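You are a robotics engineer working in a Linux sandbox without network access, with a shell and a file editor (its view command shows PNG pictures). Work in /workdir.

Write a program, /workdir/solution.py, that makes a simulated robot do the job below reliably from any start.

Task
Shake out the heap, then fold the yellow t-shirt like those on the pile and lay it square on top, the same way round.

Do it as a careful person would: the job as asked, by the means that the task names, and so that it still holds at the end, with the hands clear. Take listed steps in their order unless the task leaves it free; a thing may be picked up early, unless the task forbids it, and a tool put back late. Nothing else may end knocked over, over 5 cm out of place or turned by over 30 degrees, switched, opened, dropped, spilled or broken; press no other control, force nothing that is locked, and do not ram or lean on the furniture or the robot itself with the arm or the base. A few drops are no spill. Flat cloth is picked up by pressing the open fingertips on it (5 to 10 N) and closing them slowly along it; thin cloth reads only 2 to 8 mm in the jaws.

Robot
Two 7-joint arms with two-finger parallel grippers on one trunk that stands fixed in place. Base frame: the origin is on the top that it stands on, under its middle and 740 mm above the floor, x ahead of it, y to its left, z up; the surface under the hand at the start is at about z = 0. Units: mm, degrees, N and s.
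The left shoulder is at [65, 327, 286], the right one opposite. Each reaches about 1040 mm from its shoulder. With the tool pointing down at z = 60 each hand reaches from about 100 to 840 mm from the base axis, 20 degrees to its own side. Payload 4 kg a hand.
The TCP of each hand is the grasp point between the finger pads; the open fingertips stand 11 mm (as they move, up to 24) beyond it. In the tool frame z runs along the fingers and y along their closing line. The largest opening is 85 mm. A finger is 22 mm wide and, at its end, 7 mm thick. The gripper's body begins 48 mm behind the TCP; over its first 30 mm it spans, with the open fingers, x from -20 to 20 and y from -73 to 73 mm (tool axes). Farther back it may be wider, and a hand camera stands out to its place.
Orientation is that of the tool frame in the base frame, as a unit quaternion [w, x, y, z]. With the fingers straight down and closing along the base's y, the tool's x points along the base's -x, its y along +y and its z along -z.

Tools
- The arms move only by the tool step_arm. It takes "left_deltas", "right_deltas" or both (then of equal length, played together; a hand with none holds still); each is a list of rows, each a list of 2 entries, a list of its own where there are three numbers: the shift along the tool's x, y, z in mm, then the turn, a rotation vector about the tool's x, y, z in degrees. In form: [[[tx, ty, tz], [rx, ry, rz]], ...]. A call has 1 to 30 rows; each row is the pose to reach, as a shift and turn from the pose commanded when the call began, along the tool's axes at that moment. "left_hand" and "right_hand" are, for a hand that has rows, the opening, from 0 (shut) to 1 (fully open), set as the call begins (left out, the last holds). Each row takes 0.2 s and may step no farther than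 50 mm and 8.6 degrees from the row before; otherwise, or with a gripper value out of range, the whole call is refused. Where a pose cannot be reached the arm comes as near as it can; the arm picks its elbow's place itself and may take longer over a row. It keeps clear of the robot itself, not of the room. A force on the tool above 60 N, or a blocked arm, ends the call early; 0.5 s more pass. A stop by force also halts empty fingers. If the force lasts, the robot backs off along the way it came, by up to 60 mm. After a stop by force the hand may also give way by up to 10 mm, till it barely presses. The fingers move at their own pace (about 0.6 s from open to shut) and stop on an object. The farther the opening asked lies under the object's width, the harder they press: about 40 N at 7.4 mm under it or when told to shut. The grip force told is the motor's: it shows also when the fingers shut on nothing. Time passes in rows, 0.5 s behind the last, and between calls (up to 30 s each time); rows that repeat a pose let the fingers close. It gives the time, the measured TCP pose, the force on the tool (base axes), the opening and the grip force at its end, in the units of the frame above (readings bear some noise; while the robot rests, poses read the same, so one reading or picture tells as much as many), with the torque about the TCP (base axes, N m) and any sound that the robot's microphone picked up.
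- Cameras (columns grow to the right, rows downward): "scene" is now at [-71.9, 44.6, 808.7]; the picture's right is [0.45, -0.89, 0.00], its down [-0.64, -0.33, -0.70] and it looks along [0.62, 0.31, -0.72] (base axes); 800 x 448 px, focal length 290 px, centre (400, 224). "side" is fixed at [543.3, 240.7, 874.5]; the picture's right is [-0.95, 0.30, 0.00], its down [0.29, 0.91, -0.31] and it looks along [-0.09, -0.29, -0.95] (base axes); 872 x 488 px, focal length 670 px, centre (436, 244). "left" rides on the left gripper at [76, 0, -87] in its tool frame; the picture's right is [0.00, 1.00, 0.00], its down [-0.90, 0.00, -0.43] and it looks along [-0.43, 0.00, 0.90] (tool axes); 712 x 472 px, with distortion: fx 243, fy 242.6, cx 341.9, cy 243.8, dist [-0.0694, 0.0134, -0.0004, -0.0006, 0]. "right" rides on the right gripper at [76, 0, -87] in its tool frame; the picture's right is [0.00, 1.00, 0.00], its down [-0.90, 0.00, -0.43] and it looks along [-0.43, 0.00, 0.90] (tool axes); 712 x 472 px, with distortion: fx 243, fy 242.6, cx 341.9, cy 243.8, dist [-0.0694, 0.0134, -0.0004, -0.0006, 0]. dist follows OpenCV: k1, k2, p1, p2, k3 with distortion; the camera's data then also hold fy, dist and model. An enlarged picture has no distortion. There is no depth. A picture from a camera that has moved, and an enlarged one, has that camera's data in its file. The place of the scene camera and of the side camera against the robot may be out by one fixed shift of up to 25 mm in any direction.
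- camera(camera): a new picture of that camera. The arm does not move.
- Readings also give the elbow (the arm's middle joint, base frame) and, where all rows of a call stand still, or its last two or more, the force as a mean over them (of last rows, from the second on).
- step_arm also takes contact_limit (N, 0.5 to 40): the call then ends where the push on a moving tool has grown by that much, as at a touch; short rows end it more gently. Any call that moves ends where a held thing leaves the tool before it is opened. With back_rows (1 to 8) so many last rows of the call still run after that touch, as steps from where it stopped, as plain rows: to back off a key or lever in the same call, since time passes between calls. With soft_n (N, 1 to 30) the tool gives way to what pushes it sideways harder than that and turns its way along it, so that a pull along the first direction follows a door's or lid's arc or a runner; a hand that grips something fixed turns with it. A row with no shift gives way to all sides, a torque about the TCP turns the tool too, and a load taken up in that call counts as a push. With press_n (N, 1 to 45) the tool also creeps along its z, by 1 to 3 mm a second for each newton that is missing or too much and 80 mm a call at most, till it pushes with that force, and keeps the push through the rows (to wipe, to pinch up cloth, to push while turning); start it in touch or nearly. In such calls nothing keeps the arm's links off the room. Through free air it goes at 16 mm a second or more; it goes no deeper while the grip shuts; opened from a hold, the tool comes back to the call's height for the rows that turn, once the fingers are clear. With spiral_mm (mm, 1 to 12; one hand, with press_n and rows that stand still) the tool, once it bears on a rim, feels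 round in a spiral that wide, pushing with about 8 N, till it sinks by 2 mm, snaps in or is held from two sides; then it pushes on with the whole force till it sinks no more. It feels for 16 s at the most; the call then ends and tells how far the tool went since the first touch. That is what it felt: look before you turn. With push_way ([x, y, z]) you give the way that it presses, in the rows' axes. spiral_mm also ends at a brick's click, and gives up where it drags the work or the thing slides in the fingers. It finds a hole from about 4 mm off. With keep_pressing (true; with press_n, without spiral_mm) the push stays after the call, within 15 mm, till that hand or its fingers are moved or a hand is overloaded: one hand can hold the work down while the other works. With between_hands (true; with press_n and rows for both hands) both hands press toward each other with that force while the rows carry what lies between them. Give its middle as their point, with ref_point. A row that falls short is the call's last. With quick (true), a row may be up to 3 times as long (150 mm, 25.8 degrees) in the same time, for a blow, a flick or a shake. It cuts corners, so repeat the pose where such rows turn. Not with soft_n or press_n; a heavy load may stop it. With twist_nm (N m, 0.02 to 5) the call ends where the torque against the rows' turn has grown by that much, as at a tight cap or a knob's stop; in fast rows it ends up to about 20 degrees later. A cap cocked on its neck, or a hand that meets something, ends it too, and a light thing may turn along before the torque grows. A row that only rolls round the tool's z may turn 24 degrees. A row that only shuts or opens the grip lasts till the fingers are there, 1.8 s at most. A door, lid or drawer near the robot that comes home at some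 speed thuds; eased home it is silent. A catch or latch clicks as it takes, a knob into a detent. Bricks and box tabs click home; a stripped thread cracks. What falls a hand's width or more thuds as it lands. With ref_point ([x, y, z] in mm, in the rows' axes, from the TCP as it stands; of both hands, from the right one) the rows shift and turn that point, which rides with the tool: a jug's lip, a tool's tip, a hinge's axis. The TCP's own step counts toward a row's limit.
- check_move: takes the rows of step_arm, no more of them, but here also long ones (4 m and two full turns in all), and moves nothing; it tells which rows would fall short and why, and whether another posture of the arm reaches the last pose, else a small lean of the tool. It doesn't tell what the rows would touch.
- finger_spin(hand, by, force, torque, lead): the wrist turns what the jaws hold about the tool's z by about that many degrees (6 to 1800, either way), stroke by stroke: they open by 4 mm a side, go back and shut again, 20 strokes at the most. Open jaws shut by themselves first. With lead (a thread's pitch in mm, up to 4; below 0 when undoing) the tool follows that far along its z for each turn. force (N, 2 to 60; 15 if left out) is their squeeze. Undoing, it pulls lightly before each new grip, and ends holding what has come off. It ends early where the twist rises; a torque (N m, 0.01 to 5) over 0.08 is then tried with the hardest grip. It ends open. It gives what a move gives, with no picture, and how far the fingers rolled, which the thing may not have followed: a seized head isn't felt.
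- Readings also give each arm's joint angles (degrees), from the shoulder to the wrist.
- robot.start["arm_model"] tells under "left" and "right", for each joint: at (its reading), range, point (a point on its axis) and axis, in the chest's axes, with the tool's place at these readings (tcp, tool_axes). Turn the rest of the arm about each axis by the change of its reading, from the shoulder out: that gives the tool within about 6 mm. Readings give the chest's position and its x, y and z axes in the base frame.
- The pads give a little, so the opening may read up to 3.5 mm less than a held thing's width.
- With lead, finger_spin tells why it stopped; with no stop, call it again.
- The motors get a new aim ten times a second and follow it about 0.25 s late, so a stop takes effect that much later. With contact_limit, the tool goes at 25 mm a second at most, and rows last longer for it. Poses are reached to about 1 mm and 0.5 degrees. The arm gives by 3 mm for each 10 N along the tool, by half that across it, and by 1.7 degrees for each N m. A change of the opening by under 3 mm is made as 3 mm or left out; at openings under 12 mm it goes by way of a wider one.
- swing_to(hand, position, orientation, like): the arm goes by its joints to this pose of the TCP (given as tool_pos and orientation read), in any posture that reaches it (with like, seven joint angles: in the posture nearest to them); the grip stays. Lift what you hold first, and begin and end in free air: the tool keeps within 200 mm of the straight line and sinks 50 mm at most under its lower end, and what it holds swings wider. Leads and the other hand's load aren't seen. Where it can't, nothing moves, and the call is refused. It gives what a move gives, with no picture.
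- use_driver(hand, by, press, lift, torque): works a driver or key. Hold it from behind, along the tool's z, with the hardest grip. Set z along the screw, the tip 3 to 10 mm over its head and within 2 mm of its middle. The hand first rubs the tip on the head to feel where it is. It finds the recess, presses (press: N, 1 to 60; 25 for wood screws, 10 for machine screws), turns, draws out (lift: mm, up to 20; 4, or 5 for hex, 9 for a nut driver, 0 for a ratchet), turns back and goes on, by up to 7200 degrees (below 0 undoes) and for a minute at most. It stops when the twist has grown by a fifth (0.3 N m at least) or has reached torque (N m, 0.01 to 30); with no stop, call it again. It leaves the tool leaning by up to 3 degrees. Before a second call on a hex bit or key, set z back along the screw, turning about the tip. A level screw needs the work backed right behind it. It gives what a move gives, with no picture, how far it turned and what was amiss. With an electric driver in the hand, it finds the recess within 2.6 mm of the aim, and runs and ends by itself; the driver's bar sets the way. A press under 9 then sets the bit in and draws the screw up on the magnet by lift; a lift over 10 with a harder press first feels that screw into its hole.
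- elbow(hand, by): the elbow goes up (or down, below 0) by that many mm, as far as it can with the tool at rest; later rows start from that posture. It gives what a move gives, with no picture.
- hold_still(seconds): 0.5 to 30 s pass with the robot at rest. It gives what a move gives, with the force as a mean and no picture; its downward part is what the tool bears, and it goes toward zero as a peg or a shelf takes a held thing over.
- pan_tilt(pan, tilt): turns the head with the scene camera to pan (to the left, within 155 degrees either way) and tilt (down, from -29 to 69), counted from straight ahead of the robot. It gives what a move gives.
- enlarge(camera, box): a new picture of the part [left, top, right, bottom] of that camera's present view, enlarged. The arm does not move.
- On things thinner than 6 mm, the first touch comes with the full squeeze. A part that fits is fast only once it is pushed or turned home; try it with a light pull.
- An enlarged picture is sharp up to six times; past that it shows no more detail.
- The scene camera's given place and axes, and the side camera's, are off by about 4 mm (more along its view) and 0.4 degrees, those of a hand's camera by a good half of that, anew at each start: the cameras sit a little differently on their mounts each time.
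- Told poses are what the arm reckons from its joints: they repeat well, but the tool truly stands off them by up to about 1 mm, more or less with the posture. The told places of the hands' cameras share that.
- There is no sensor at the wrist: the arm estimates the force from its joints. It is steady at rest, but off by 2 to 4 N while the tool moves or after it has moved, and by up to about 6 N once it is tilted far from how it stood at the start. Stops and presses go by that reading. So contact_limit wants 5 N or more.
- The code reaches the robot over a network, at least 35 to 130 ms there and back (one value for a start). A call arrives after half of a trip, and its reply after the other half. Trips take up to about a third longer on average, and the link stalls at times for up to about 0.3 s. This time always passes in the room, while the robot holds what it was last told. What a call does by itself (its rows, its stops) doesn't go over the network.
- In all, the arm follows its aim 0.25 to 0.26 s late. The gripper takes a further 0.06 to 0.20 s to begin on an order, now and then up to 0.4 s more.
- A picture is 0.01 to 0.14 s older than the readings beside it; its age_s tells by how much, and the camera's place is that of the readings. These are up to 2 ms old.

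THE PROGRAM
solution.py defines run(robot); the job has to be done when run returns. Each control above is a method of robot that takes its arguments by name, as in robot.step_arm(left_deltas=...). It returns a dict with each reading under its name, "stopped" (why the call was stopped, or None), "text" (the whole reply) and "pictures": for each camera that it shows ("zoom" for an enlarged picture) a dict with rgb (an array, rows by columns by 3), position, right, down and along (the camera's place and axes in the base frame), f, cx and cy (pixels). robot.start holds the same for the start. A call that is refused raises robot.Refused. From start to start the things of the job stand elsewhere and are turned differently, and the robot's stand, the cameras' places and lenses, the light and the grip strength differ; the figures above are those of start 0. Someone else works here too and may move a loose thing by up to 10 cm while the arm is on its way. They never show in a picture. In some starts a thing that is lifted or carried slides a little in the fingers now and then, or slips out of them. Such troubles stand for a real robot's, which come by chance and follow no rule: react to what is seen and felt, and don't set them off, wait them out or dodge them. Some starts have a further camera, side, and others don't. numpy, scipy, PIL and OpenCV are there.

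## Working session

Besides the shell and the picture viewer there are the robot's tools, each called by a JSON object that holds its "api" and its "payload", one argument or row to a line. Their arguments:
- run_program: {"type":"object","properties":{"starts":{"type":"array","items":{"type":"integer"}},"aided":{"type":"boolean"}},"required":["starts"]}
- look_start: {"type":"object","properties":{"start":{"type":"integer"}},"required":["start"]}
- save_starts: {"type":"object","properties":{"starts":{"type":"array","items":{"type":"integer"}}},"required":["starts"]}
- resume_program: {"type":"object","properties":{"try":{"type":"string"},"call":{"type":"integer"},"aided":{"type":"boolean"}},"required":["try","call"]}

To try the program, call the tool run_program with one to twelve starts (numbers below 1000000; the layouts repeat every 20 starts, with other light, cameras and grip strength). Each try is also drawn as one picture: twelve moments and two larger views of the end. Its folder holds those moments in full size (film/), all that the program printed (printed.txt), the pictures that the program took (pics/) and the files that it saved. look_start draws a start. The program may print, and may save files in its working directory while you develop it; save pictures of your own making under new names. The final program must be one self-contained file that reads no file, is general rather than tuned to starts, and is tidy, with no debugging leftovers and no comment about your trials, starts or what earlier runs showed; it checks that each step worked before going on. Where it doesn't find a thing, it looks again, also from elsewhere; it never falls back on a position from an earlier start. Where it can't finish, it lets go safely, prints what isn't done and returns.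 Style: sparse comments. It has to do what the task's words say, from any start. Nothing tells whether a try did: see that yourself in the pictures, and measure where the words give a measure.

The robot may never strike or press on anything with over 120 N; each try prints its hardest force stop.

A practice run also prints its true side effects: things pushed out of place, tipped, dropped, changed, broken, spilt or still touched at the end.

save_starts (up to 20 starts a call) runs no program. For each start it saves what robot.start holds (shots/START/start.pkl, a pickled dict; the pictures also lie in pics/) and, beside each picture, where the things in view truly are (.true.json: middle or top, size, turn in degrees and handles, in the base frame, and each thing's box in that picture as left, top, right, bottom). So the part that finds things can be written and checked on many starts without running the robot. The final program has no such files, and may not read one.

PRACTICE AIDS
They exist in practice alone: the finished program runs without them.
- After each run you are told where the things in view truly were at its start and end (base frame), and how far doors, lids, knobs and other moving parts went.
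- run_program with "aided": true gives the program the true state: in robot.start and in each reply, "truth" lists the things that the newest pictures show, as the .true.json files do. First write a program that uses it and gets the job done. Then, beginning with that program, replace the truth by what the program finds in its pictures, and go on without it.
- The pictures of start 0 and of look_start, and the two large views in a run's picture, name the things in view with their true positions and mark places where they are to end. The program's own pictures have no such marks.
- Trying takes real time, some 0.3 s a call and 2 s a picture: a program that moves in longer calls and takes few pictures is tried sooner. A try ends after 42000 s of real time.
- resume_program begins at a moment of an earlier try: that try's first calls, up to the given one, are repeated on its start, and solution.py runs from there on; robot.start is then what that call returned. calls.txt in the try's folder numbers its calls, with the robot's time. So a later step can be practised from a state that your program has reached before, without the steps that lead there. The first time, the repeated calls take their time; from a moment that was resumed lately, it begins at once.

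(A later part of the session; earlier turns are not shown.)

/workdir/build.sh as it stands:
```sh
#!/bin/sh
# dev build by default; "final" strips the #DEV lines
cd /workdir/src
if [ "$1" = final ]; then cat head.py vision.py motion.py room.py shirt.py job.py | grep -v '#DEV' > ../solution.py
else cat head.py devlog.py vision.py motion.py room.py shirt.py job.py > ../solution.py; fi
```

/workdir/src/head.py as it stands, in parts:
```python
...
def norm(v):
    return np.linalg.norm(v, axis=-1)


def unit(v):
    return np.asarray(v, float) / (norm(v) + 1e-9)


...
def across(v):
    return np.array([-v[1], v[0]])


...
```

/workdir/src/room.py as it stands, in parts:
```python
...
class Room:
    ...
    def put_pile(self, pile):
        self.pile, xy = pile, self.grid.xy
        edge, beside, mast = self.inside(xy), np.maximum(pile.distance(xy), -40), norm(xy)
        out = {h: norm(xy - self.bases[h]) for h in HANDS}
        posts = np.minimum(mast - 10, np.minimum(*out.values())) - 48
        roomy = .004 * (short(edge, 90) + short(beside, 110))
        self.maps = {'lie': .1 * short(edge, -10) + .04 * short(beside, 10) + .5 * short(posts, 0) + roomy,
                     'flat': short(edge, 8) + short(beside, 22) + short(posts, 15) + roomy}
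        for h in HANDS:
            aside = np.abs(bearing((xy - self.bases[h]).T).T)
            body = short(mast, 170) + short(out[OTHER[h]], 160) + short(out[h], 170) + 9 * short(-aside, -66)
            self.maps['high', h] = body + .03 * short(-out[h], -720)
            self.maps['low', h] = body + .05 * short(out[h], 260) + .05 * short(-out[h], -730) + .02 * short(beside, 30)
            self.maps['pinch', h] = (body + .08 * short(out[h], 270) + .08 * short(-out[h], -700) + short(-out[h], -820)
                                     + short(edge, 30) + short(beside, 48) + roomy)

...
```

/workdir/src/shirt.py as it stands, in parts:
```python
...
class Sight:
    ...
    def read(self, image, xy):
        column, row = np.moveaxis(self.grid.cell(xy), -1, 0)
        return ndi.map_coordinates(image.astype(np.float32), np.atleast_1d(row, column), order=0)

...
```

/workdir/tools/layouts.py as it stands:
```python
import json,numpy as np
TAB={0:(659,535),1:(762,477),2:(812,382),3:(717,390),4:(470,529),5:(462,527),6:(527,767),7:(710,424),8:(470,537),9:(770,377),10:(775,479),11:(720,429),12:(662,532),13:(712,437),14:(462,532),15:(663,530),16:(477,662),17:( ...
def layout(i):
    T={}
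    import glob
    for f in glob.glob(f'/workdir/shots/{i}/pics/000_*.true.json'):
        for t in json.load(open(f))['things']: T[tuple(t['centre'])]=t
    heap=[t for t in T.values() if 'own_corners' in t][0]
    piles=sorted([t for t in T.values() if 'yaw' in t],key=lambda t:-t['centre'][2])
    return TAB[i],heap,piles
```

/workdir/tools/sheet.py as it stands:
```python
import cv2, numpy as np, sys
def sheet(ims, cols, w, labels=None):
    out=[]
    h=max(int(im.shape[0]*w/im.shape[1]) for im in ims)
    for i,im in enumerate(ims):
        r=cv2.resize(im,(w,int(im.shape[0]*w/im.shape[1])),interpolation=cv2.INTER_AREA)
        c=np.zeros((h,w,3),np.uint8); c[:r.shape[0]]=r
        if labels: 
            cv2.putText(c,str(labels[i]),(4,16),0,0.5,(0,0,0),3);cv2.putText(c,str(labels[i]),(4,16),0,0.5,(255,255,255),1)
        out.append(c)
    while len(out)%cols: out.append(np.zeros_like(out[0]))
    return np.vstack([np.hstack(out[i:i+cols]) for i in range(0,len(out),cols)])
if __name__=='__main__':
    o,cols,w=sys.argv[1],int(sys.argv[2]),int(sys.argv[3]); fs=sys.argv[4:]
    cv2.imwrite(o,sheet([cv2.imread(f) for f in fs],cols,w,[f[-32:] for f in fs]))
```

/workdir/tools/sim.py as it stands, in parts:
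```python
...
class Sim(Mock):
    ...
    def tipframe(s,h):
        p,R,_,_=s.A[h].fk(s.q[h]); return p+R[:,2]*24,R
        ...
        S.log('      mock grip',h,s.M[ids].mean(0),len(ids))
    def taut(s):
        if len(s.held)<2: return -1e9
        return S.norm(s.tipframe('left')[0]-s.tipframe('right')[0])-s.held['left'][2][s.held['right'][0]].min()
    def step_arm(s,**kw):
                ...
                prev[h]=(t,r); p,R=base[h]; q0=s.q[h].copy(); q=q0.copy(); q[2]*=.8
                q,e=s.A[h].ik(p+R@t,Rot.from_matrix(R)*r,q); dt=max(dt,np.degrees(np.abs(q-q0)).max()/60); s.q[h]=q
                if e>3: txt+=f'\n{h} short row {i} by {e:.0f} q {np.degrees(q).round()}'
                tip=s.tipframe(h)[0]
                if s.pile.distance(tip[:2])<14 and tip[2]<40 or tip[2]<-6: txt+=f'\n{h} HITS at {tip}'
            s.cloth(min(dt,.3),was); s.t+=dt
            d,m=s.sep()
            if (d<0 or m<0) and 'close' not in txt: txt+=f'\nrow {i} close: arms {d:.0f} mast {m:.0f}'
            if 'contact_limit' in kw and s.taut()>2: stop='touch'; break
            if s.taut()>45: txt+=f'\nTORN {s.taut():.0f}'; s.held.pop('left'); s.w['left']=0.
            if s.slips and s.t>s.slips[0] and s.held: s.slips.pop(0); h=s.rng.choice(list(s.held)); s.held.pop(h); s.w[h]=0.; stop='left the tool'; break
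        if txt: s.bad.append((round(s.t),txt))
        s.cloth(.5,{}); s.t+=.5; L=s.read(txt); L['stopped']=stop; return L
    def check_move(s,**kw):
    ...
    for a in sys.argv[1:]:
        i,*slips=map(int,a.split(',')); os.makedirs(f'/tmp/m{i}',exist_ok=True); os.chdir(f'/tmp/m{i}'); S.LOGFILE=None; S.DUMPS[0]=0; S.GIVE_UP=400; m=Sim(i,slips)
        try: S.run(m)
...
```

View /workdir/v/plans.png

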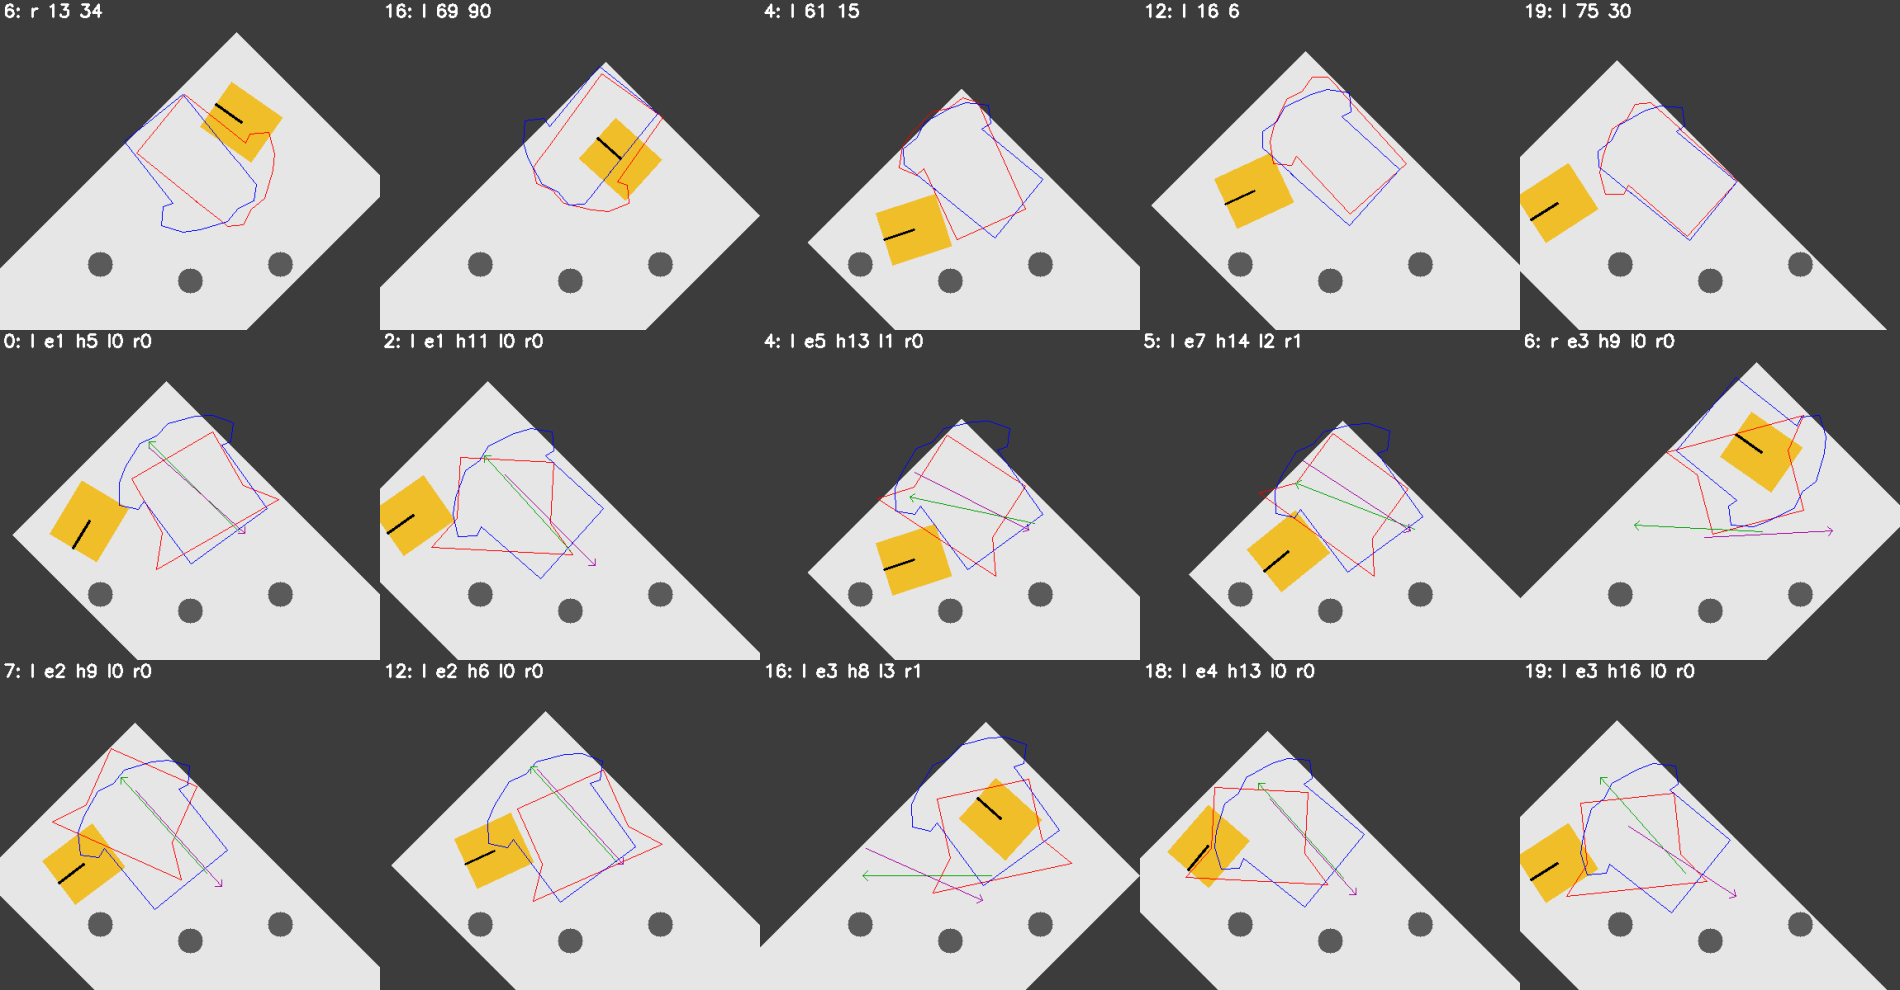

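```bash
cd /workdir && sed -i "s/\.04 \* short(beside, 10) + \.5/.1 * short(beside, 15) + .5/" src/room.py && ./build.sh && time python tools/sim.py 12 && cat /tmp/m12/log.txt | cut -c1-250 | grep -v camera | head -130
```

```text
Not done: the shirt is not folded and stacked
12 t 475 box [  32. -553.] [ 205. -296.] neck [ 175. -538.] ['LOST the cloth slipped out', 'LOST the cloth slipped out'] [(292, '\nTORN 47'), (474, '\nTORN 45')]
  #1 t=3 work/survey swing_to L[330. 330. 444.] F[0. 0. 0.] w85.0 q[-0. -6.  0. 87.  0. 99.  0.]  
  #2 t=6 work/survey swing_to R[ 330. -330.  444.] F[0. 0. 0.] w85.0 q[-0. -6.  0. 87.  0. 99.  0.]  
  #3 t=7.5 work/survey pan_tilt  
  #5 t=8.2 work/survey 1 L[297. 304. 474.] F[0. 0. 0.] w85.0 q[  2. -10.  -3.  85.  -0. 103.   1.] R[ 297. -304.  474.] F[0. 0. 0.] w85.0 q[  2. -10.  -3.  85.  -0. 103.   1.]  
  #8 t=9.4 work/survey 3 L[558. 218. 474.] F[0. 0. 0.] w85.0 q[ 10.  24.  -6.  45.   3. 103.  -1.] R[ 558. -218.  474.] F[0. 0. 0.] w85.0 q[ 10.  24.  -6.  45.   3. 103.  -1.]  
pile [331. 280.] 115 [201. 229.] 36.0 collar hand left [(np.float64(16.6), array([ 360., -200.]), 42), (np.float64(5.5), array([ 270., -130.]), 45)]
  #11 t=10.8 work/take_heap 4 L[319. 480. 404.] F[0. 0. 0.] w85.0 q[-17.  -2.  12.  91.   1.  91.  -0.] R[510. 111. 353.] F[0. 0. 0.] w85.0 q[ 41.  42. -10.  38.   7.  93.  -3.]  
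  #13 t=11.7 work/take_heap 2 R[561. 161. 194.] F[0. 0. 0.] w85.0 q[43. 60. -7. 29.  6. 86. -2.]  
  #14 t=12.8 work/take_heap 3 R[562. 162.  86.] F[0. 0. 0.] w60.00000000000001 q[43. 69. -5. 29.  4. 82. -1.]  
      mock grip right [-52. 430.] 1
  #15 t=13.5 work/take_heap 1 R[563. 163.  86.] F[0. 0. 0.] w4.0 q[43. 69. -4. 29.  4. 82. -1.]  
  #16 t=14.2 work/take_heap 1 R[562. 162. 126.] F[0. 0. 0.] w4.0 q[43. 65. -4. 30.  4. 84. -1.]  
  #17 t=16.4 work/take_tail 8 L[320. 480. 404.] F[0. 0. 0.] w85.0 q[-24.  -2.   6.  91.   0.  91.  -0.] R[240.  60. 424.] F[0. 0. 0.] w4.0 q[ 56.  17. -13.  66.   4.  98.  34.]  
  #18 t=18.9 work/take_tail 10 R[ 305. -245.  132.] F[0. 0. 0.] w4.0 q[ 26.  11.   8. 134.  -3.  35.  86.]  
  #19 t=20.6 work/take_tail 6 L[222.  49. 284.] F[0. 0. 0.] w85.0 q[ 19.   1. -41. 111.   1.  62.  -0.]  
   sight 1 [261. -38.]
  #21 t=21.5 take_tail/pinch 2 L[294.  98. 180.] F[0. 0. 0.] w50.0 q[ 21.  15. -28. 118.   9.  49.  23.]  
  #22 t=22.6 take_tail/pinch 3 L[294.  98.  85.] F[0. 0. 0.] w50.0 q[ 32.  26. -17. 126.  14.  30.  19.]  
  #23 t=25.3 take_tail/pinch 2 L[294.  98.  30.] F[0. 0. 0.] w50.0 q[ 37.  34. -10. 128.  17.  19.  16.]  
  #24 t=26.2 take_tail/pinch 2 L[294.  98.  30.] F[0. 0. 0.] w50.0 q[ 38.  34.  -9. 128.  16.  19.  17.]  
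      mock grip left [25. 21.] 9
  #25 t=27.3 take_tail/pinch 3 L[294.  99.  30.] F[0. 0. 0.] w4.0 q[ 38.  34.  -9. 128.  15.  19.  19.]  
  #26 t=28.0 take_tail/pinch 1 L[294.  99.  36.] F[0. 0. 0.] w4.0 q[ 38.  33.  -9. 128.  14.  20.  19.]  
  #27 t=28.7 work/release 1 R[ 305. -245.  132.] F[0. 0. 0.] w36.0 q[ 25.  11.   7. 134.  -2.  35.  86.]  
  #28 t=29.8 work/release 3 R[ 305. -245.  225.] F[0. 0. 0.] w36.0 q[ 24.  -1.   6. 124.   0.  57.  83.]  
  #29 t=34.4 take_ends/take_tail 18 L[ 285. -158.  640.] F[0. 0. 0.] w4.0 q[  67.   19.    4.   28.   -3.  100. -106.] R[ 319. -480.  404.] F[0. 0. 0.] w85.0 q[-23.  -2.   7.  91.   0.  91.  -0.]  
  #30 t=37.9 take_ends/take_tail 15 L[641. 147. 192.] F[0. 0. 0.] w4.0 q[ 18.  46.   2.  58.  -1.  76. -58.]  
  #31 t=39.4 take_ends/take_tail 5 R[ 288. -162.  284.] F[0. 0. 0.] w85.0 q[  7.  -6. -26. 116.  -3.  63.   5.]  
   sight 2 [ 364. -103.]
  #33 t=40.5 take_tail/pinch 3 R[428. -57. 180.] F[0. 0. 0.] w50.0 q[ 22.  29. -21.  95.  12.  58.  -5.]  
  #34 t=41.8 take_tail/pinch 4 R[428. -57.  30.] F[0. 0. 0.] w50.0 q[ 29.  43. -12. 104.  14.  35.  -7.]  
  #35 t=42.7 take_tail/pinch 2 R[428. -57.  30.] F[0. 0. 0.] w50.0 q[ 30.  43. -10. 104.  12.  35.  -5.]  
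      mock grip right [-69. 441.] 27
  #36 t=43.8 take_tail/pinch 3 R[428. -57.  30.] F[0. 0. 0.] w4.0 q[ 30.  42.  -9. 104.  11.  35.  -4.]  
  #37 t=44.5 take_tail/pinch 1 R[428. -57.  36.] F[0. 0. 0.] w4.0 q[ 31.  42.  -9. 103.  10.  36.  -3.]  
  #38 t=46.7 spread/hang 7 L[339. 110. 419.] F[0. 0. 0.] w4.0 q[  43.    6.    6.   80.   -0.   94. -150.] R[ 466. -175.  419.] F[0. 0. 0.] w4.0 q[ 10.  18. -16.  65.   5.  98.  87.]  
  #39 t=49.0 spread/hang 7 L[322. 151. 419.] F[0. 0. 0.] w4.0 q[  40.    0.    6.   86.    0.   94. -146.] R[ 484. -215.  419.] F[0. 0. 0.] w4.0 q[  8.  18. -11.  64.   4.  98.  94.] STOP touch 
  #40 t=51.6 spread/hang 10 L[328. 138. 419.] F[0. 0. 0.] w4.0 q[  39.    2.    3.   84.   -0.   94. -148.] R[ 478. -201.  419.] F[0. 0. 0.] w4.0 q[15. 18. -4. 65.  1. 98. 94.]  
  #41 t=53.1 spread/hang 5 L[318. 160. 419.] F[0. 0. 0.] w4.0 q[  37.   -1.    4.   87.    0.   94. -146.] R[ 488. -224.  419.] F[0. 0. 0.] w4.0 q[12. 18. -2. 64.  1. 98. 98.] STOP touch 
span 407
  #42 t=54.5 spread/lay 4 L[537. 250. 389.] F[0. 0. 0.] w4.0 q[  16.   24.   12.   61.   -5.   95. -118.] R[ 697. -123.  388.] F[0. 0. 0.] w4.0 q[18. 44. -1. 28.  1. 93. 94.]  
  #43 t=57.7 spread/lay 13 L[168.  86.  34.] F[0. 0. 0.] w4.0 q[  63.   30.   -4.  138.    8.   13. -166.] R[ 332. -286.   34.] F[0. 0. 0.] w4.0 q[  8.  30.  -1. 138.   1.  12. 102.]  
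  #44 t=58.4 spread/release 1 L[167.  85.  34.] F[0. 0. 0.] w36.0 q[  63.   30.   -4.  138.    8.   13. -166.] R[ 333. -286.   34.] F[0. 0. 0.] w36.0 q[  8.  30.  -1. 138.   1.  12. 102.]  
  #45 t=59.5 spread/release 3 L[144.  76. 127.] F[0. 0. 0.] w36.0 q[  63.   13.  -10.  133.    4.   34. -162.] R[ 310. -296.  127.] F[0. 0. 0.] w36.0 q[  6.  11.  -2. 136.   1.  33. 104.]  
  #46 t=62.9 look/view 9 L[299. 130. 424.] F[0. 0. 0.] w85.0 q[51. -5. 10. 90.  1. 89. -1.] R[ 396. -178.  424.] F[0. 0. 0.] w85.0 q[21.  3. -3. 82.  0. 89.  0.]  
   sight 3 [403. -32.]
shirt fit 0.59 (array([ 12., 438.]), array([-15.,  18.])) [-6. 24.  0.]
   flat 0.98 0.3 0.45
  #49 t=64.4 take_ends/take_corner 5 L[320. 480. 404.] F[0. 0. 0.] w85.0 q[13. -4. 40. 92.  3. 91. -3.]  
  #50 t=66.2 take_corner/pinch 5 R[ 331. -285.  264.] F[0. 0. 0.] w50.0 q[ 13.  -1.   4. 116.   0.  65.  79.]  
  #51 t=67.9 take_corner/pinch 6 R[ 331. -285.   33.] F[0. 0. 0.] w50.0 q[ 10.  30.   1. 138.  -3.  12.  82.]  
  #52 t=68.8 take_corner/pinch 2 R[ 331. -285.   33.] F[0. 0. 0.] w50.0 q[ 10.  30.   1. 138.  -3.  12.  82.]  
      mock grip right [-57. 439.] 33
  #53 t=69.9 take_corner/pinch 3 R[ 331. -285.   33.] F[0. 0. 0.] w4.0 q[ 10.  30.   1. 138.  -3.  12.  82.]  
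  #54 t=70.6 take_corner/pinch 1 R[ 331. -285.   39.] F[0. 0. 0.] w4.0 q[ 10.  29.   1. 138.  -2.  13.  82.]  
  #55 t=74.1 take_ends/take_tail 13 L[319. 480. 404.] F[0. 0. 0.] w85.0 q[-18.  -2.  12.  91.   0.  91.  -0.] R[616. 108. 635.] F[0. 0. 0.] w4.0 q[38. 28.  1. 30. -1. 70.  4.]  
  #56 t=77.6 take_ends/take_tail 15 R[ 279. -196.  191.] F[0. 0. 0.] w4.0 q[ 32.   2.   0. 128.  -0.  49.  11.]  
  #57 t=79.1 take_ends/take_tail 5 L[518. 103. 284.] F[0. 0. 0.] w85.0 q[ 17.  25. -15.  79.   7.  70.  -6.]  
   sight 4 [556.  53.]
  #59 t=80.7 take_tail/pinch 5 L[521.  17. 180.] F[0. 0. 0.] w50.0 q[ 36.  39.   4.  74.  -3.  67. -74.]  
  #60 t=82.0 take_tail/pinch 4 L[520.  18.  30.] F[0. 0. 0.] w50.0 q[ 36.  51.   3.  82.  -3.  47. -74.]  
  #61 t=82.9 take_tail/pinch 2 L[521.  17.  30.] F[0. 0. 0.] w50.0 q[ 35.  51.   2.  82.  -2.  47. -74.]  
      mock grip left [130.   8.] 9
  #62 t=84.0 take_tail/pinch 3 L[521.  17.  30.] F[0. 0. 0.] w4.0 q[ 35.  51.   2.  82.  -2.  47. -75.]  
  #63 t=84.7 take_tail/pinch 1 L[521.  17.  36.] F[0. 0. 0.] w4.0 q[ 35.  50.   2.  82.  -2.  48. -75.]  
  #64 t=87.0 spread/hang 8 L[334. 122. 419.] F[0. 0. 0.] w4.0 q[  45.    4.    9.   82.   -1.   94. -151.] R[ 472. -186.  419.] F[0. 0. 0.] w4.0 q[20. 17.  1. 65. -0. 97. 96.]  
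  #65 t=89.4 spread/hang 6 L[315. 165. 419.] F[0. 0. 0.] w4.0 q[  41.   -2.    8.   88.    0.   94. -147.] R[ 490. -229.  419.] F[0. 0. 0.] w4.0 q[ 14.  18.   2.  64.  -1.  98. 102.] STOP touch 
  #66 t=92.0 spread/hang 10 L[322. 152. 419.] F[0. 0. 0.] w4.0 q[  39.    0.    5.   86.    0.   94. -148.] R[ 484. -216.  419.] F[0. 0. 0.] w4.0 q[ 15.  18.   0.  65.  -0.  98. 100.]  
  #67 t=93.4 spread/hang 5 L[313. 172. 419.] F[0. 0. 0.] w4.0 q[  37.   -2.    5.   88.    0.   94. -147.] R[ 493. -236.  419.] F[0. 0. 0.] w4.0 q[ 13.  18.   1.  64.  -0.  98. 103.] STOP touch 
span 432
  #68 t=94.8 spread/lay 4 L[532. 262. 389.] F[0. 0. 0.] w4.0 q[  16.   23.   13.   63.   -5.   95. -119.] R[ 702. -134.  388.] F[0. 0. 0.] w4.0 q[17. 43.  1. 29. -1. 92. 98.]  
  #69 t=98.0 spread/lay 13 L[163.  97.  34.] F[0. 0. 0.] w4.0 q[  63.   30.   -4.  139.    9.   15. -167.] R[ 338. -298.   34.] F[0. 0. 0.] w4.0 q[  6.  30.  -0. 137.   1.  13. 107.]  
  #70 t=98.7 spread/release 1 L[163.  96.  34.] F[0. 0. 0.] w36.0 q[  63.   30.   -4.  139.    8.   15. -167.] R[ 338. -297.   34.] F[0. 0. 0.] w36.0 q[  6.  30.  -0. 137.   1.  13. 107.]  
  #71 t=99.8 spread/release 3 L[139.  87. 127.] F[0. 0. 0.] w36.0 q[  63.   12.  -10.  135.    4.   34. -162.] R[ 315. -307.  127.] F[0. 0. 0.] w36.0 q[  4.  11.  -2. 135.   1.  34. 109.]  
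  #72 t=103.2 look/view 10 L[299. 130. 424.] F[0. 0. 0.] w85.0 q[53. -5. 11. 90.  1. 89. -1.] R[ 395. -178.  424.] F[0. 0. 0.] w85.0 q[21.  3. -3. 82.  0. 89. -0.]  
   sight 5 [403. -32.]
shirt fit 0.62 (array([ 9., 18.]), array([-12., 438.])) [0. 0. 0.]
   flat 1.0 0.28 0.39
  #75 t=104.7 take_ends/take_corner 5 L[320. 480. 404.] F[0. 0. 0.] w85.0 q[15. -4. 42. 92.  3. 91. -3.]  
  #76 t=106.1 take_corner/pinch 3 R[ 337. -298.  264.] F[0. 0. 0.] w50.0 q[ 11.  -1.   5. 116.   0.  65.  53.]  
  #77 t=107.8 take_corner/pinch 6 R[ 337. -298.   33.] F[0. 0. 0.] w50.0 q[  7.  30.   1. 138.  -3.  12.  56.]  
  #78 t=108.7 take_corner/pinch 2 R[ 337. -298.   33.] F[0. 0. 0.] w50.0 q[  7.  30.   1. 138.  -3.  12.  56.]  
      mock grip right [-68. 431.] 46
  #79 t=109.8 take_corner/pinch 3 R[ 337. -298.   33.] F[0. 0. 0.] w4.0 q[  7.  30.   1. 138.  -3.  12.  56.]  
  #80 t=110.5 take_corner/pinch 1 R[ 337. -298.   39.] F[0. 0. 0.] w4.0 q[  8.  29.   1. 137.  -3.  14.  56.]  
  #81 t=113.9 take_ends/take_tail 13 L[319. 480. 404.] F[0. 0. 0.] w85.0 q[-18.  -2.  12.  91.   0.  91.  -0.] R[615. 109. 635.] F[0. 0. 0.] w4.0 q[38. 28. -2. 30.  1. 70.  3.]  
  #82 t=117.5 take_ends/take_tail 15 R[ 279. -197.  192.] F[0. 0. 0.] w4.0 q[ 31.   2.   0. 128.   0.  49.  11.]  
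  #83 t=119.0 take_ends/take_tail 5 L[518. 103. 283.] F[0. 0. 0.] w85.0 q[ 17.  25. -15.  79.   7.  70.  -6.]  
   sight 6 [556.  53.]
  #85 t=120.6 take_tail/pinch 5 L[506.   8. 180.] F[0. 0. 0.] w50.0 q[ 38.  38.   4.  75.  -3.  67. -76.]  
  #86 t=121.9 take_tail/pinch 4 L[506.   8.  30.] F[0. 0. 0.] w50.0 q[ 37.  50.   3.  84.  -3.  46. -76.]  
  #87 t=122.8 take_tail/pinch 2 L[506.   8.  30.] F[0. 0. 0.] w50.0 q[ 37.  50.   2.  84.  -2.  46. -76.]  
      mock grip left [102.  13.] 11
  #88 t=123.9 take_tail/pinch 3 L[506.   8.  30.] F[0. 0. 0.] w4.0 q[ 37.  50.   2.  84.  -2.  46. -76.]  
  #89 t=124.6 take_tail/pinch 1 L[506.   8.  36.] F[0. 0. 0.] w4.0 q[ 37.  49.   2.  84.  -2.  47. -76.]  
  #90 t=126.9 spread/hang 8 L[338. 115. 419.] F[0. 0. 0.] w4.0 q[  46.    5.    9.   81.   -1.   94. -151.] R[ 469. -179.  419.] F[0. 0. 0.] w4.0 q[21. 17.  1. 66. -0. 97. 94.]  
  #91 t=129.4 spread/hang 6 L[317. 161. 419.] F[0. 0. 0.] w4.0 q[  42.   -1.    9.   87.    0.   94. -147.] R[ 488. -225.  419.] F[0. 0. 0.] w4.0 q[ 15.  18.   2.  64.  -1.  98. 101.] STOP touch 
  #92 t=132.0 spread/hang 10 L[324. 148. 419.] F[0. 0. 0.] w4.0 q[  39.    1.    5.   85.   -0.   94. -148.] R[ 482. -211.  419.] F[0. 0. 0.] w4.0 q[16. 18.  0. 65. -0. 98. 99.]  
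  #93 t=133.4 spread/hang 5 L[314. 168. 419.] F[0. 0. 0.] w4.0 q[  38.   -2.    5.   88.    0.   94. -146.] R[ 491. -232.  419.] F[0. 0. 0.] w4.0 q[ 13.  18.   1.  64.  -0.  98. 102.] STOP touch 
span 424
  #94 t=134.8 spread/lay 4 L[534. 259. 389.] F[0. 0. 0.] w4.0 q[  16.   23.   13.   62.   -5.   95. -119.] R[ 700. -131.  388.] F[0. 0. 0.] w4.0 q[17. 43.  1. 30. -1. 92. 97.]  
  #95 t=138.0 spread/lay 13 L[164.  93.  34.] F[0. 0. 0.] w4.0 q[  63.   30.   -4.  138.    8.   14. -166.] R[ 336. -294.   34.] F[0. 0. 0.] w4.0 q[  7.  30.  -0. 137.   1.  13. 106.]  
  #96 t=138.7 spread/release 1 L[164.  93.  34.] F[0. 0. 0.] w36.0 q[  63.   30.   -4.  138.    8.   14. -166.] R[ 336. -294.   34.] F[0. 0. 0.] w36.0 q[  7.  30.  -0. 137.   1.  13. 106.]  
  #97 t=139.8 spread/release 3 L[141.  84. 127.] F[0. 0. 0.] w36.0 q[  63.   12.  -10.  134.    4.   34. -162.] R[ 313. -304.  127.] F[0. 0. 0.] w36.0 q[  4.  11.  -2. 135.   1.  34. 108.]  
  #98 t=143.2 look/view 10 L[299. 130. 424.] F[0. 0. 0.] w85.0 q[52. -5. 11. 90.  1. 89. -1.] R[ 395. -178.  424.] F[0. 0. 0.] w85.0 q[21.  3. -3. 82.  0. 89.  0.]  
   sight 7 [403. -32.]
shirt fit 0.64 (array([ 9., 18.]), array([-12., 438.])) [-6.  6.  0.]
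   flat 1.0 0.32 0.47
  #101 t=144.7 take_ends/take_corner 5 L[320. 480. 404.] F[0. 0. 0.] w85.0 q[14. -4. 41. 92.  3. 91. -3.]  
  #102 t=145.8 take_corner/pinch 3 R[ 329. -288.  264.] F[0. 0. 0.] w50.0 q[ 13.  -2.   4. 117.   0.  65.  22.]  
  #103 t=147.5 take_corner/pinch 6 R[ 329. -288.   33.] F[0. 0. 0.] w50.0 q[ 10.  30.   1. 139.  -3.  12.  25.]  
  #104 t=148.4 take_corner/pinch 2 R[ 329. -288.   33.] F[0. 0. 0.] w50.0 q[ 10.  30.   1. 138.  -3.  12.  25.]  
      mock grip right [-56. 425.] 62
  #105 t=149.5 take_corner/pinch 3 R[ 329. -288.   33.] F[0. 0. 0.] w4.0 q[  9.  30.   1. 138.  -3.  12.  25.]  
  #106 t=150.2 take_corner/pinch 1 R[ 329. -288.   39.] F[0. 0. 0.] w4.0 q[ 10.  29.   1. 138.  -2.  13.  25.]  
  #107 t=153.7 take_ends/take_tail 13 L[319. 480. 404.] F[0. 0. 0.] w85.0 q[-18.  -2.  12.  91.   0.  91.  -0.] R[616. 108. 634.] F[0. 0. 0.] w4.0 q[37. 28. -4. 29.  3. 70.  3.]  
  #108 t=157.3 take_ends/take_tail 15 R[ 279. -196.  191.] F[0. 0. 0.] w4.0 q[ 31.   3.  -0. 128.   0.  49.  11.]  
  #109 t=158.8 take_ends/take_tail 5 L[519. 103. 284.] F[0. 0. 0.] w85.0 q[ 17.  25. -15.  79.   7.  70.  -6.]  
   sight 8 [556.  53.]
  #111 t=160.5 take_tail/pinch 5 L[484.  -7. 180.] F[0. 0. 0.] w50.0 q[ 41.  37.   4.  77.  -3.  66. -78.]  
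  #112 t=161.8 take_tail/pinch 4 L[484.  -7.  30.] F[0. 0. 0.] w50.0 q[ 40.  49.   2.  86.  -3.  45. -78.]  
  #113 t=162.7 take_tail/pinch 2 L[484.  -7.  30.] F[0. 0. 0.] w50.0 q[ 40.  49.   2.  86.  -2.  45. -79.]  
      mock grip left [80. 12.] 16
  #114 t=163.8 take_tail/pinch 3 L[484.  -7.  30.] F[0. 0. 0.] w4.0 q[ 39.  49.   2.  86.  -2.  45. -79.]  
  #115 t=164.5 take_tail/pinch 1 L[484.  -7.  36.] F[0. 0. 0.] w4.0 q[ 39.  49.   2.  86.  -2.  46. -79.]  
  #116 t=166.7 spread/hang 8 L[342. 105. 419.] F[0. 0. 0.] w4.0 q[  47.    6.   10.   79.   -1.   94. -150.] R[ 464. -168.  419.] F[0. 0. 0.] w4.0 q[22. 17.  0. 66. -0. 97. 92.]  
  #117 t=169.0 spread/hang 7 L[324. 147. 419.] F[0. 0. 0.] w4.0 q[  43.    1.    9.   85.   -0.   94. -148.] R[ 482. -211.  419.] F[0. 0. 0.] w4.0 q[17. 18.  2. 65. -0. 98. 98.] STOP touch 
  #118 t=171.7 spread/hang 10 L[330. 133. 419.] F[0. 0. 0.] w4.0 q[  40.    3.    4.   83.   -0.   94. -149.] R[ 476. -197.  419.] F[0. 0. 0.] w4.0 q[18. 17.  0. 65. -0. 97. 96.]  
  #119 t=173.0 spread/hang 6 L[320. 153. 419.] F[0. 0. 0.] w4.0 q[  39.    0.    5.   86.   -0.   94. -147.] R[ 485. -217.  419.] F[0. 0. 0.] w4.0 q[15. 18.  1. 65. -0. 98. 99.] STOP touch 
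span 391
real	0m49.984s
user	0m49.699s
sys	0m0.566s
```

```bash
cd /workdir && python - <<'E'
p='tools/sim.py'; s=open(p).read()
s=s.replace("""            if 'contact_limit' in kw and s.taut()>2: stop='touch'; break
""","""            if 'contact_limit' in kw and s.taut()>2: stop='touch'; s.ideal(); break
""")
s=s.replace("""        if txt: s.bad.append((round(s.t),txt))
""","""        if len(s.held)==1 and s.tipframe(next(iter(s.held)))[0][2]>380: s.ideal()
        if txt: s.bad.append((round(s.t),txt))
""")
s=s.replace("""    def taut(s):""","""    def ideal(s):
        hs=list(s.held); m=[s.M[s.held[h][0]].mean(0) for h in hs]; t=[s.tipframe(h)[0] for h in hs]; d=s.M-m[0]
        if len(hs)==1:
            r=S.norm(d); th=np.arctan2(d[:,1],d[:,0]); s.X=t[0]+np.c_[.15*r*np.cos(5*th),.15*r*np.sin(3*th),-.97*r]
        else:
            u=S.unit(m[1]-m[0]); a=d@u; b=d@S.across(u); U=S.unit(t[1]-t[0]); n=np.cross(U,S.UP)
            s.X=t[0]+a[:,None]*U-np.abs(b)[:,None]*S.UP+np.sign(b)[:,None]*n*3; s.stamp[:]=s.t
        s.X[:,2]=np.maximum(s.X[:,2],2); s.V[:]=0
    def taut(s):""")
s=s.replace("S.GIVE_UP=400","S.GIVE_UP=220")
open(p,'w').write(s)
E
cat > tools/brief.sh <<'E'
#!/bin/sh
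grep -v '^  #' $1 | cut -c1-200
E
chmod +x tools/brief.sh; (python tools/sim.py 12 0 & python tools/sim.py 4 2; wait) | cut -c1-600; for i in 12 4; do tools/brief.sh /tmp/m$i/log.txt; done
```

```text
Not done: the shirt is not folded and stacked
4 t 253 box [ 453. -363.] [ 540. -273.] neck [ 533. -351.] ['LOST the cloth slipped out', 'LOST the cloth slipped out'] [(203, '\nTORN 52'), (253, '\nTORN 52')]
Not done: the shirt is not folded and stacked
12 t 331 box [  -1. -547.] [ 194. -317.] neck [ 171. -530.] ['LOST the cloth slipped out'] [(330, '\nTORN 60')]
Not done: the shirt is not folded and stacked
2 t 246 box [  78. -495.] [ 153. -412.] neck [ 131. -471.] ['LOST the cloth slipped out', 'LOST the cloth slipped out', 'LOST the cloth slipped out'] [(76, '\nTORN 57'), (198, '\nTORN 51'), (246, '\nTORN 61')]
Not done: the shirt is not folded and stacked
0 t 259 box [-260. -634.] [-167. -391.] neck [-227. -455.] ['LOST the cloth slipped out', 'LOST the cloth slipped out'] [(74, '\nTORN 69'), (259, '\nTORN 46')]
pile [331. 280.] 115 [201. 229.] 36.0 collar hand left [(np.float64(16.6), array([ 360., -200.]), 42), (np.float64(5.5), array([ 270., -130.]), 45)]
      mock grip right [-52. 430.] 1
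   sight 1 [261. -38.]
      mock grip left [-120.   17.] 5
   sight 2 [ 364. -103.]
      mock grip right [175. 401.] 20
span 459
   sight 3 [403. -32.]
shirt fit 0.73 (array([156., 186.]), array([-234.,  333.])) [0. 6. 0.]
   flat 1.0 0.43 0.45
      mock grip left [-107.   29.] 19
   sight 4 [ 364. -103.]
      mock grip right [181. 406.] 8
span 436
   sight 5 [403. -32.]
shirt fit 0.83 (array([234., 333.]), array([-156.,  186.])) [ 0. -6.  0.]
   flat 0.99 0.5 0.3
      mock grip left [165. 387.] 14
   sight 6 [ 364. -103.]
      mock grip right [-158.   23.] 6
span 490
   sight 7 [403. -32.]
shirt fit 0.69 (array([153.,  18.]), array([-108.,  432.])) [-6. 12.  0.]
   flat 0.98 0.43 0.5
      mock grip right [-151.   29.] 9
   sight 8 [556.  53.]
      mock grip left [168. 402.] 20
span 476
   sight 9 [403. -32.]
shirt fit 0.66 (array([ 36., 444.]), array([-15.,  18.])) [ 0. 18.  1.]
   flat 0.99 0.43 0.29
      mock grip right [-144.   33.] 16
   sight 10 [556.  53.]
      mock grip left [184. 389.] 22
span 443
   sight 11 [403. -32.]
shirt fit 0.64 (array([234., 333.]), array([-156.,  186.])) [6. 0. 0.]
   flat 0.99 0.37 0.5
      mock grip left [-138.   38.] 20
   sight 12 [ 364. -103.]
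      mock grip right [178. 406.] 12
span 442
   sight 13 [403. -32.]
shirt fit 0.73 (array([219., 309.]), array([-156.,  186.])) [18.  6.  0.]
   flat 1.0 0.43 0.36
      mock grip right [186. 394.] 15
   sight 14 [556.  53.]
      mock grip left [-161.   23.] 6
span 477
   sight 15 [403. -32.]
shirt fit 0.78 (array([180., 396.]), array([-153.,   90.])) [ -6. -24.   0.]
   flat 1.0 0.42 0.38
      mock grip left [-169.  258.] 5
   sight 16 [ 364. -103.]
      mock grip right [177. 405.] 11
span 430
LOST the cloth slipped out
pile [187. 134.] 108 [202. 230.] 34.0 collar hand left [(np.float64(61.4), array([ 220., -180.]), 24), (np.float64(14.7), array([ 240., -230.]), 51)]
      mock grip right [-52.   0.] 1
   sight 1 [469. -21.]
      mock grip left [ 89. 405.] 28
   sight 2 [ 341. -212.]
      mock grip right [-120.   15.] 10
span 392
   sight 3 [416. -48.]
shirt fit 0.78 (array([195., 300.]), array([-156.,  186.])) [-6. 48.  0.]
   flat 0.63 0.71 0.57
      mock grip right [-107.   12.] 14
   sight 4 [465.  41.]
      mock grip left [135. 429.] 13
span 441
   sight 5 [416. -48.]
shirt fit 0.68 (array([234., 333.]), array([-156.,  186.])) [-6.  6.  0.]
   flat 0.61 0.57 0.46
      mock grip right [-100.   19.] 23
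   sight 6 [465.  41.]
      mock grip left [141. 425.] 16
span 437
   sight 7 [416. -48.]
shirt fit 0.71 (array([234., 333.]), array([-156.,  186.])) [-24.   6.   0.]
   flat 0.59 0.63 0.46
      mock grip right [-95.  34.] 34
   sight 8 [465.  41.]
      mock grip left [121. 431.] 16
span 423
   sight 9 [416. -48.]
shirt fit 0.64 (array([ 12., 438.]), array([-15.,  18.])) [ 0. 42.  0.]
   flat 0.64 0.5 0.32
      mock grip left [112. 424.] 28
   sight 10 [ 341. -212.]
      mock grip right [-138.   17.] 7
span 482
LOST the cloth slipped out
   sight 11 [465.  41.]
      mock grip left [178. 410.] 11
span 476
   sight 12 [416. -48.]
shirt fit 0.81 (array([153.,  18.]), array([-132.,  420.])) [12. 12.  0.]
   flat 0.71 0.59 0.29
hems [array([ 136., -145.]), array([ 465., -168.])] [25.7, 21.3]
      mock grip left [-224.  327.] 3
      mock grip right [-124.   26.] 10
span 329
LOST the cloth slipped out
```

```bash
cd /workdir && python tools/sheet.py v/a.png 4 400 /tmp/m12/sight0[2-9].png
```

```text
(no output)
```

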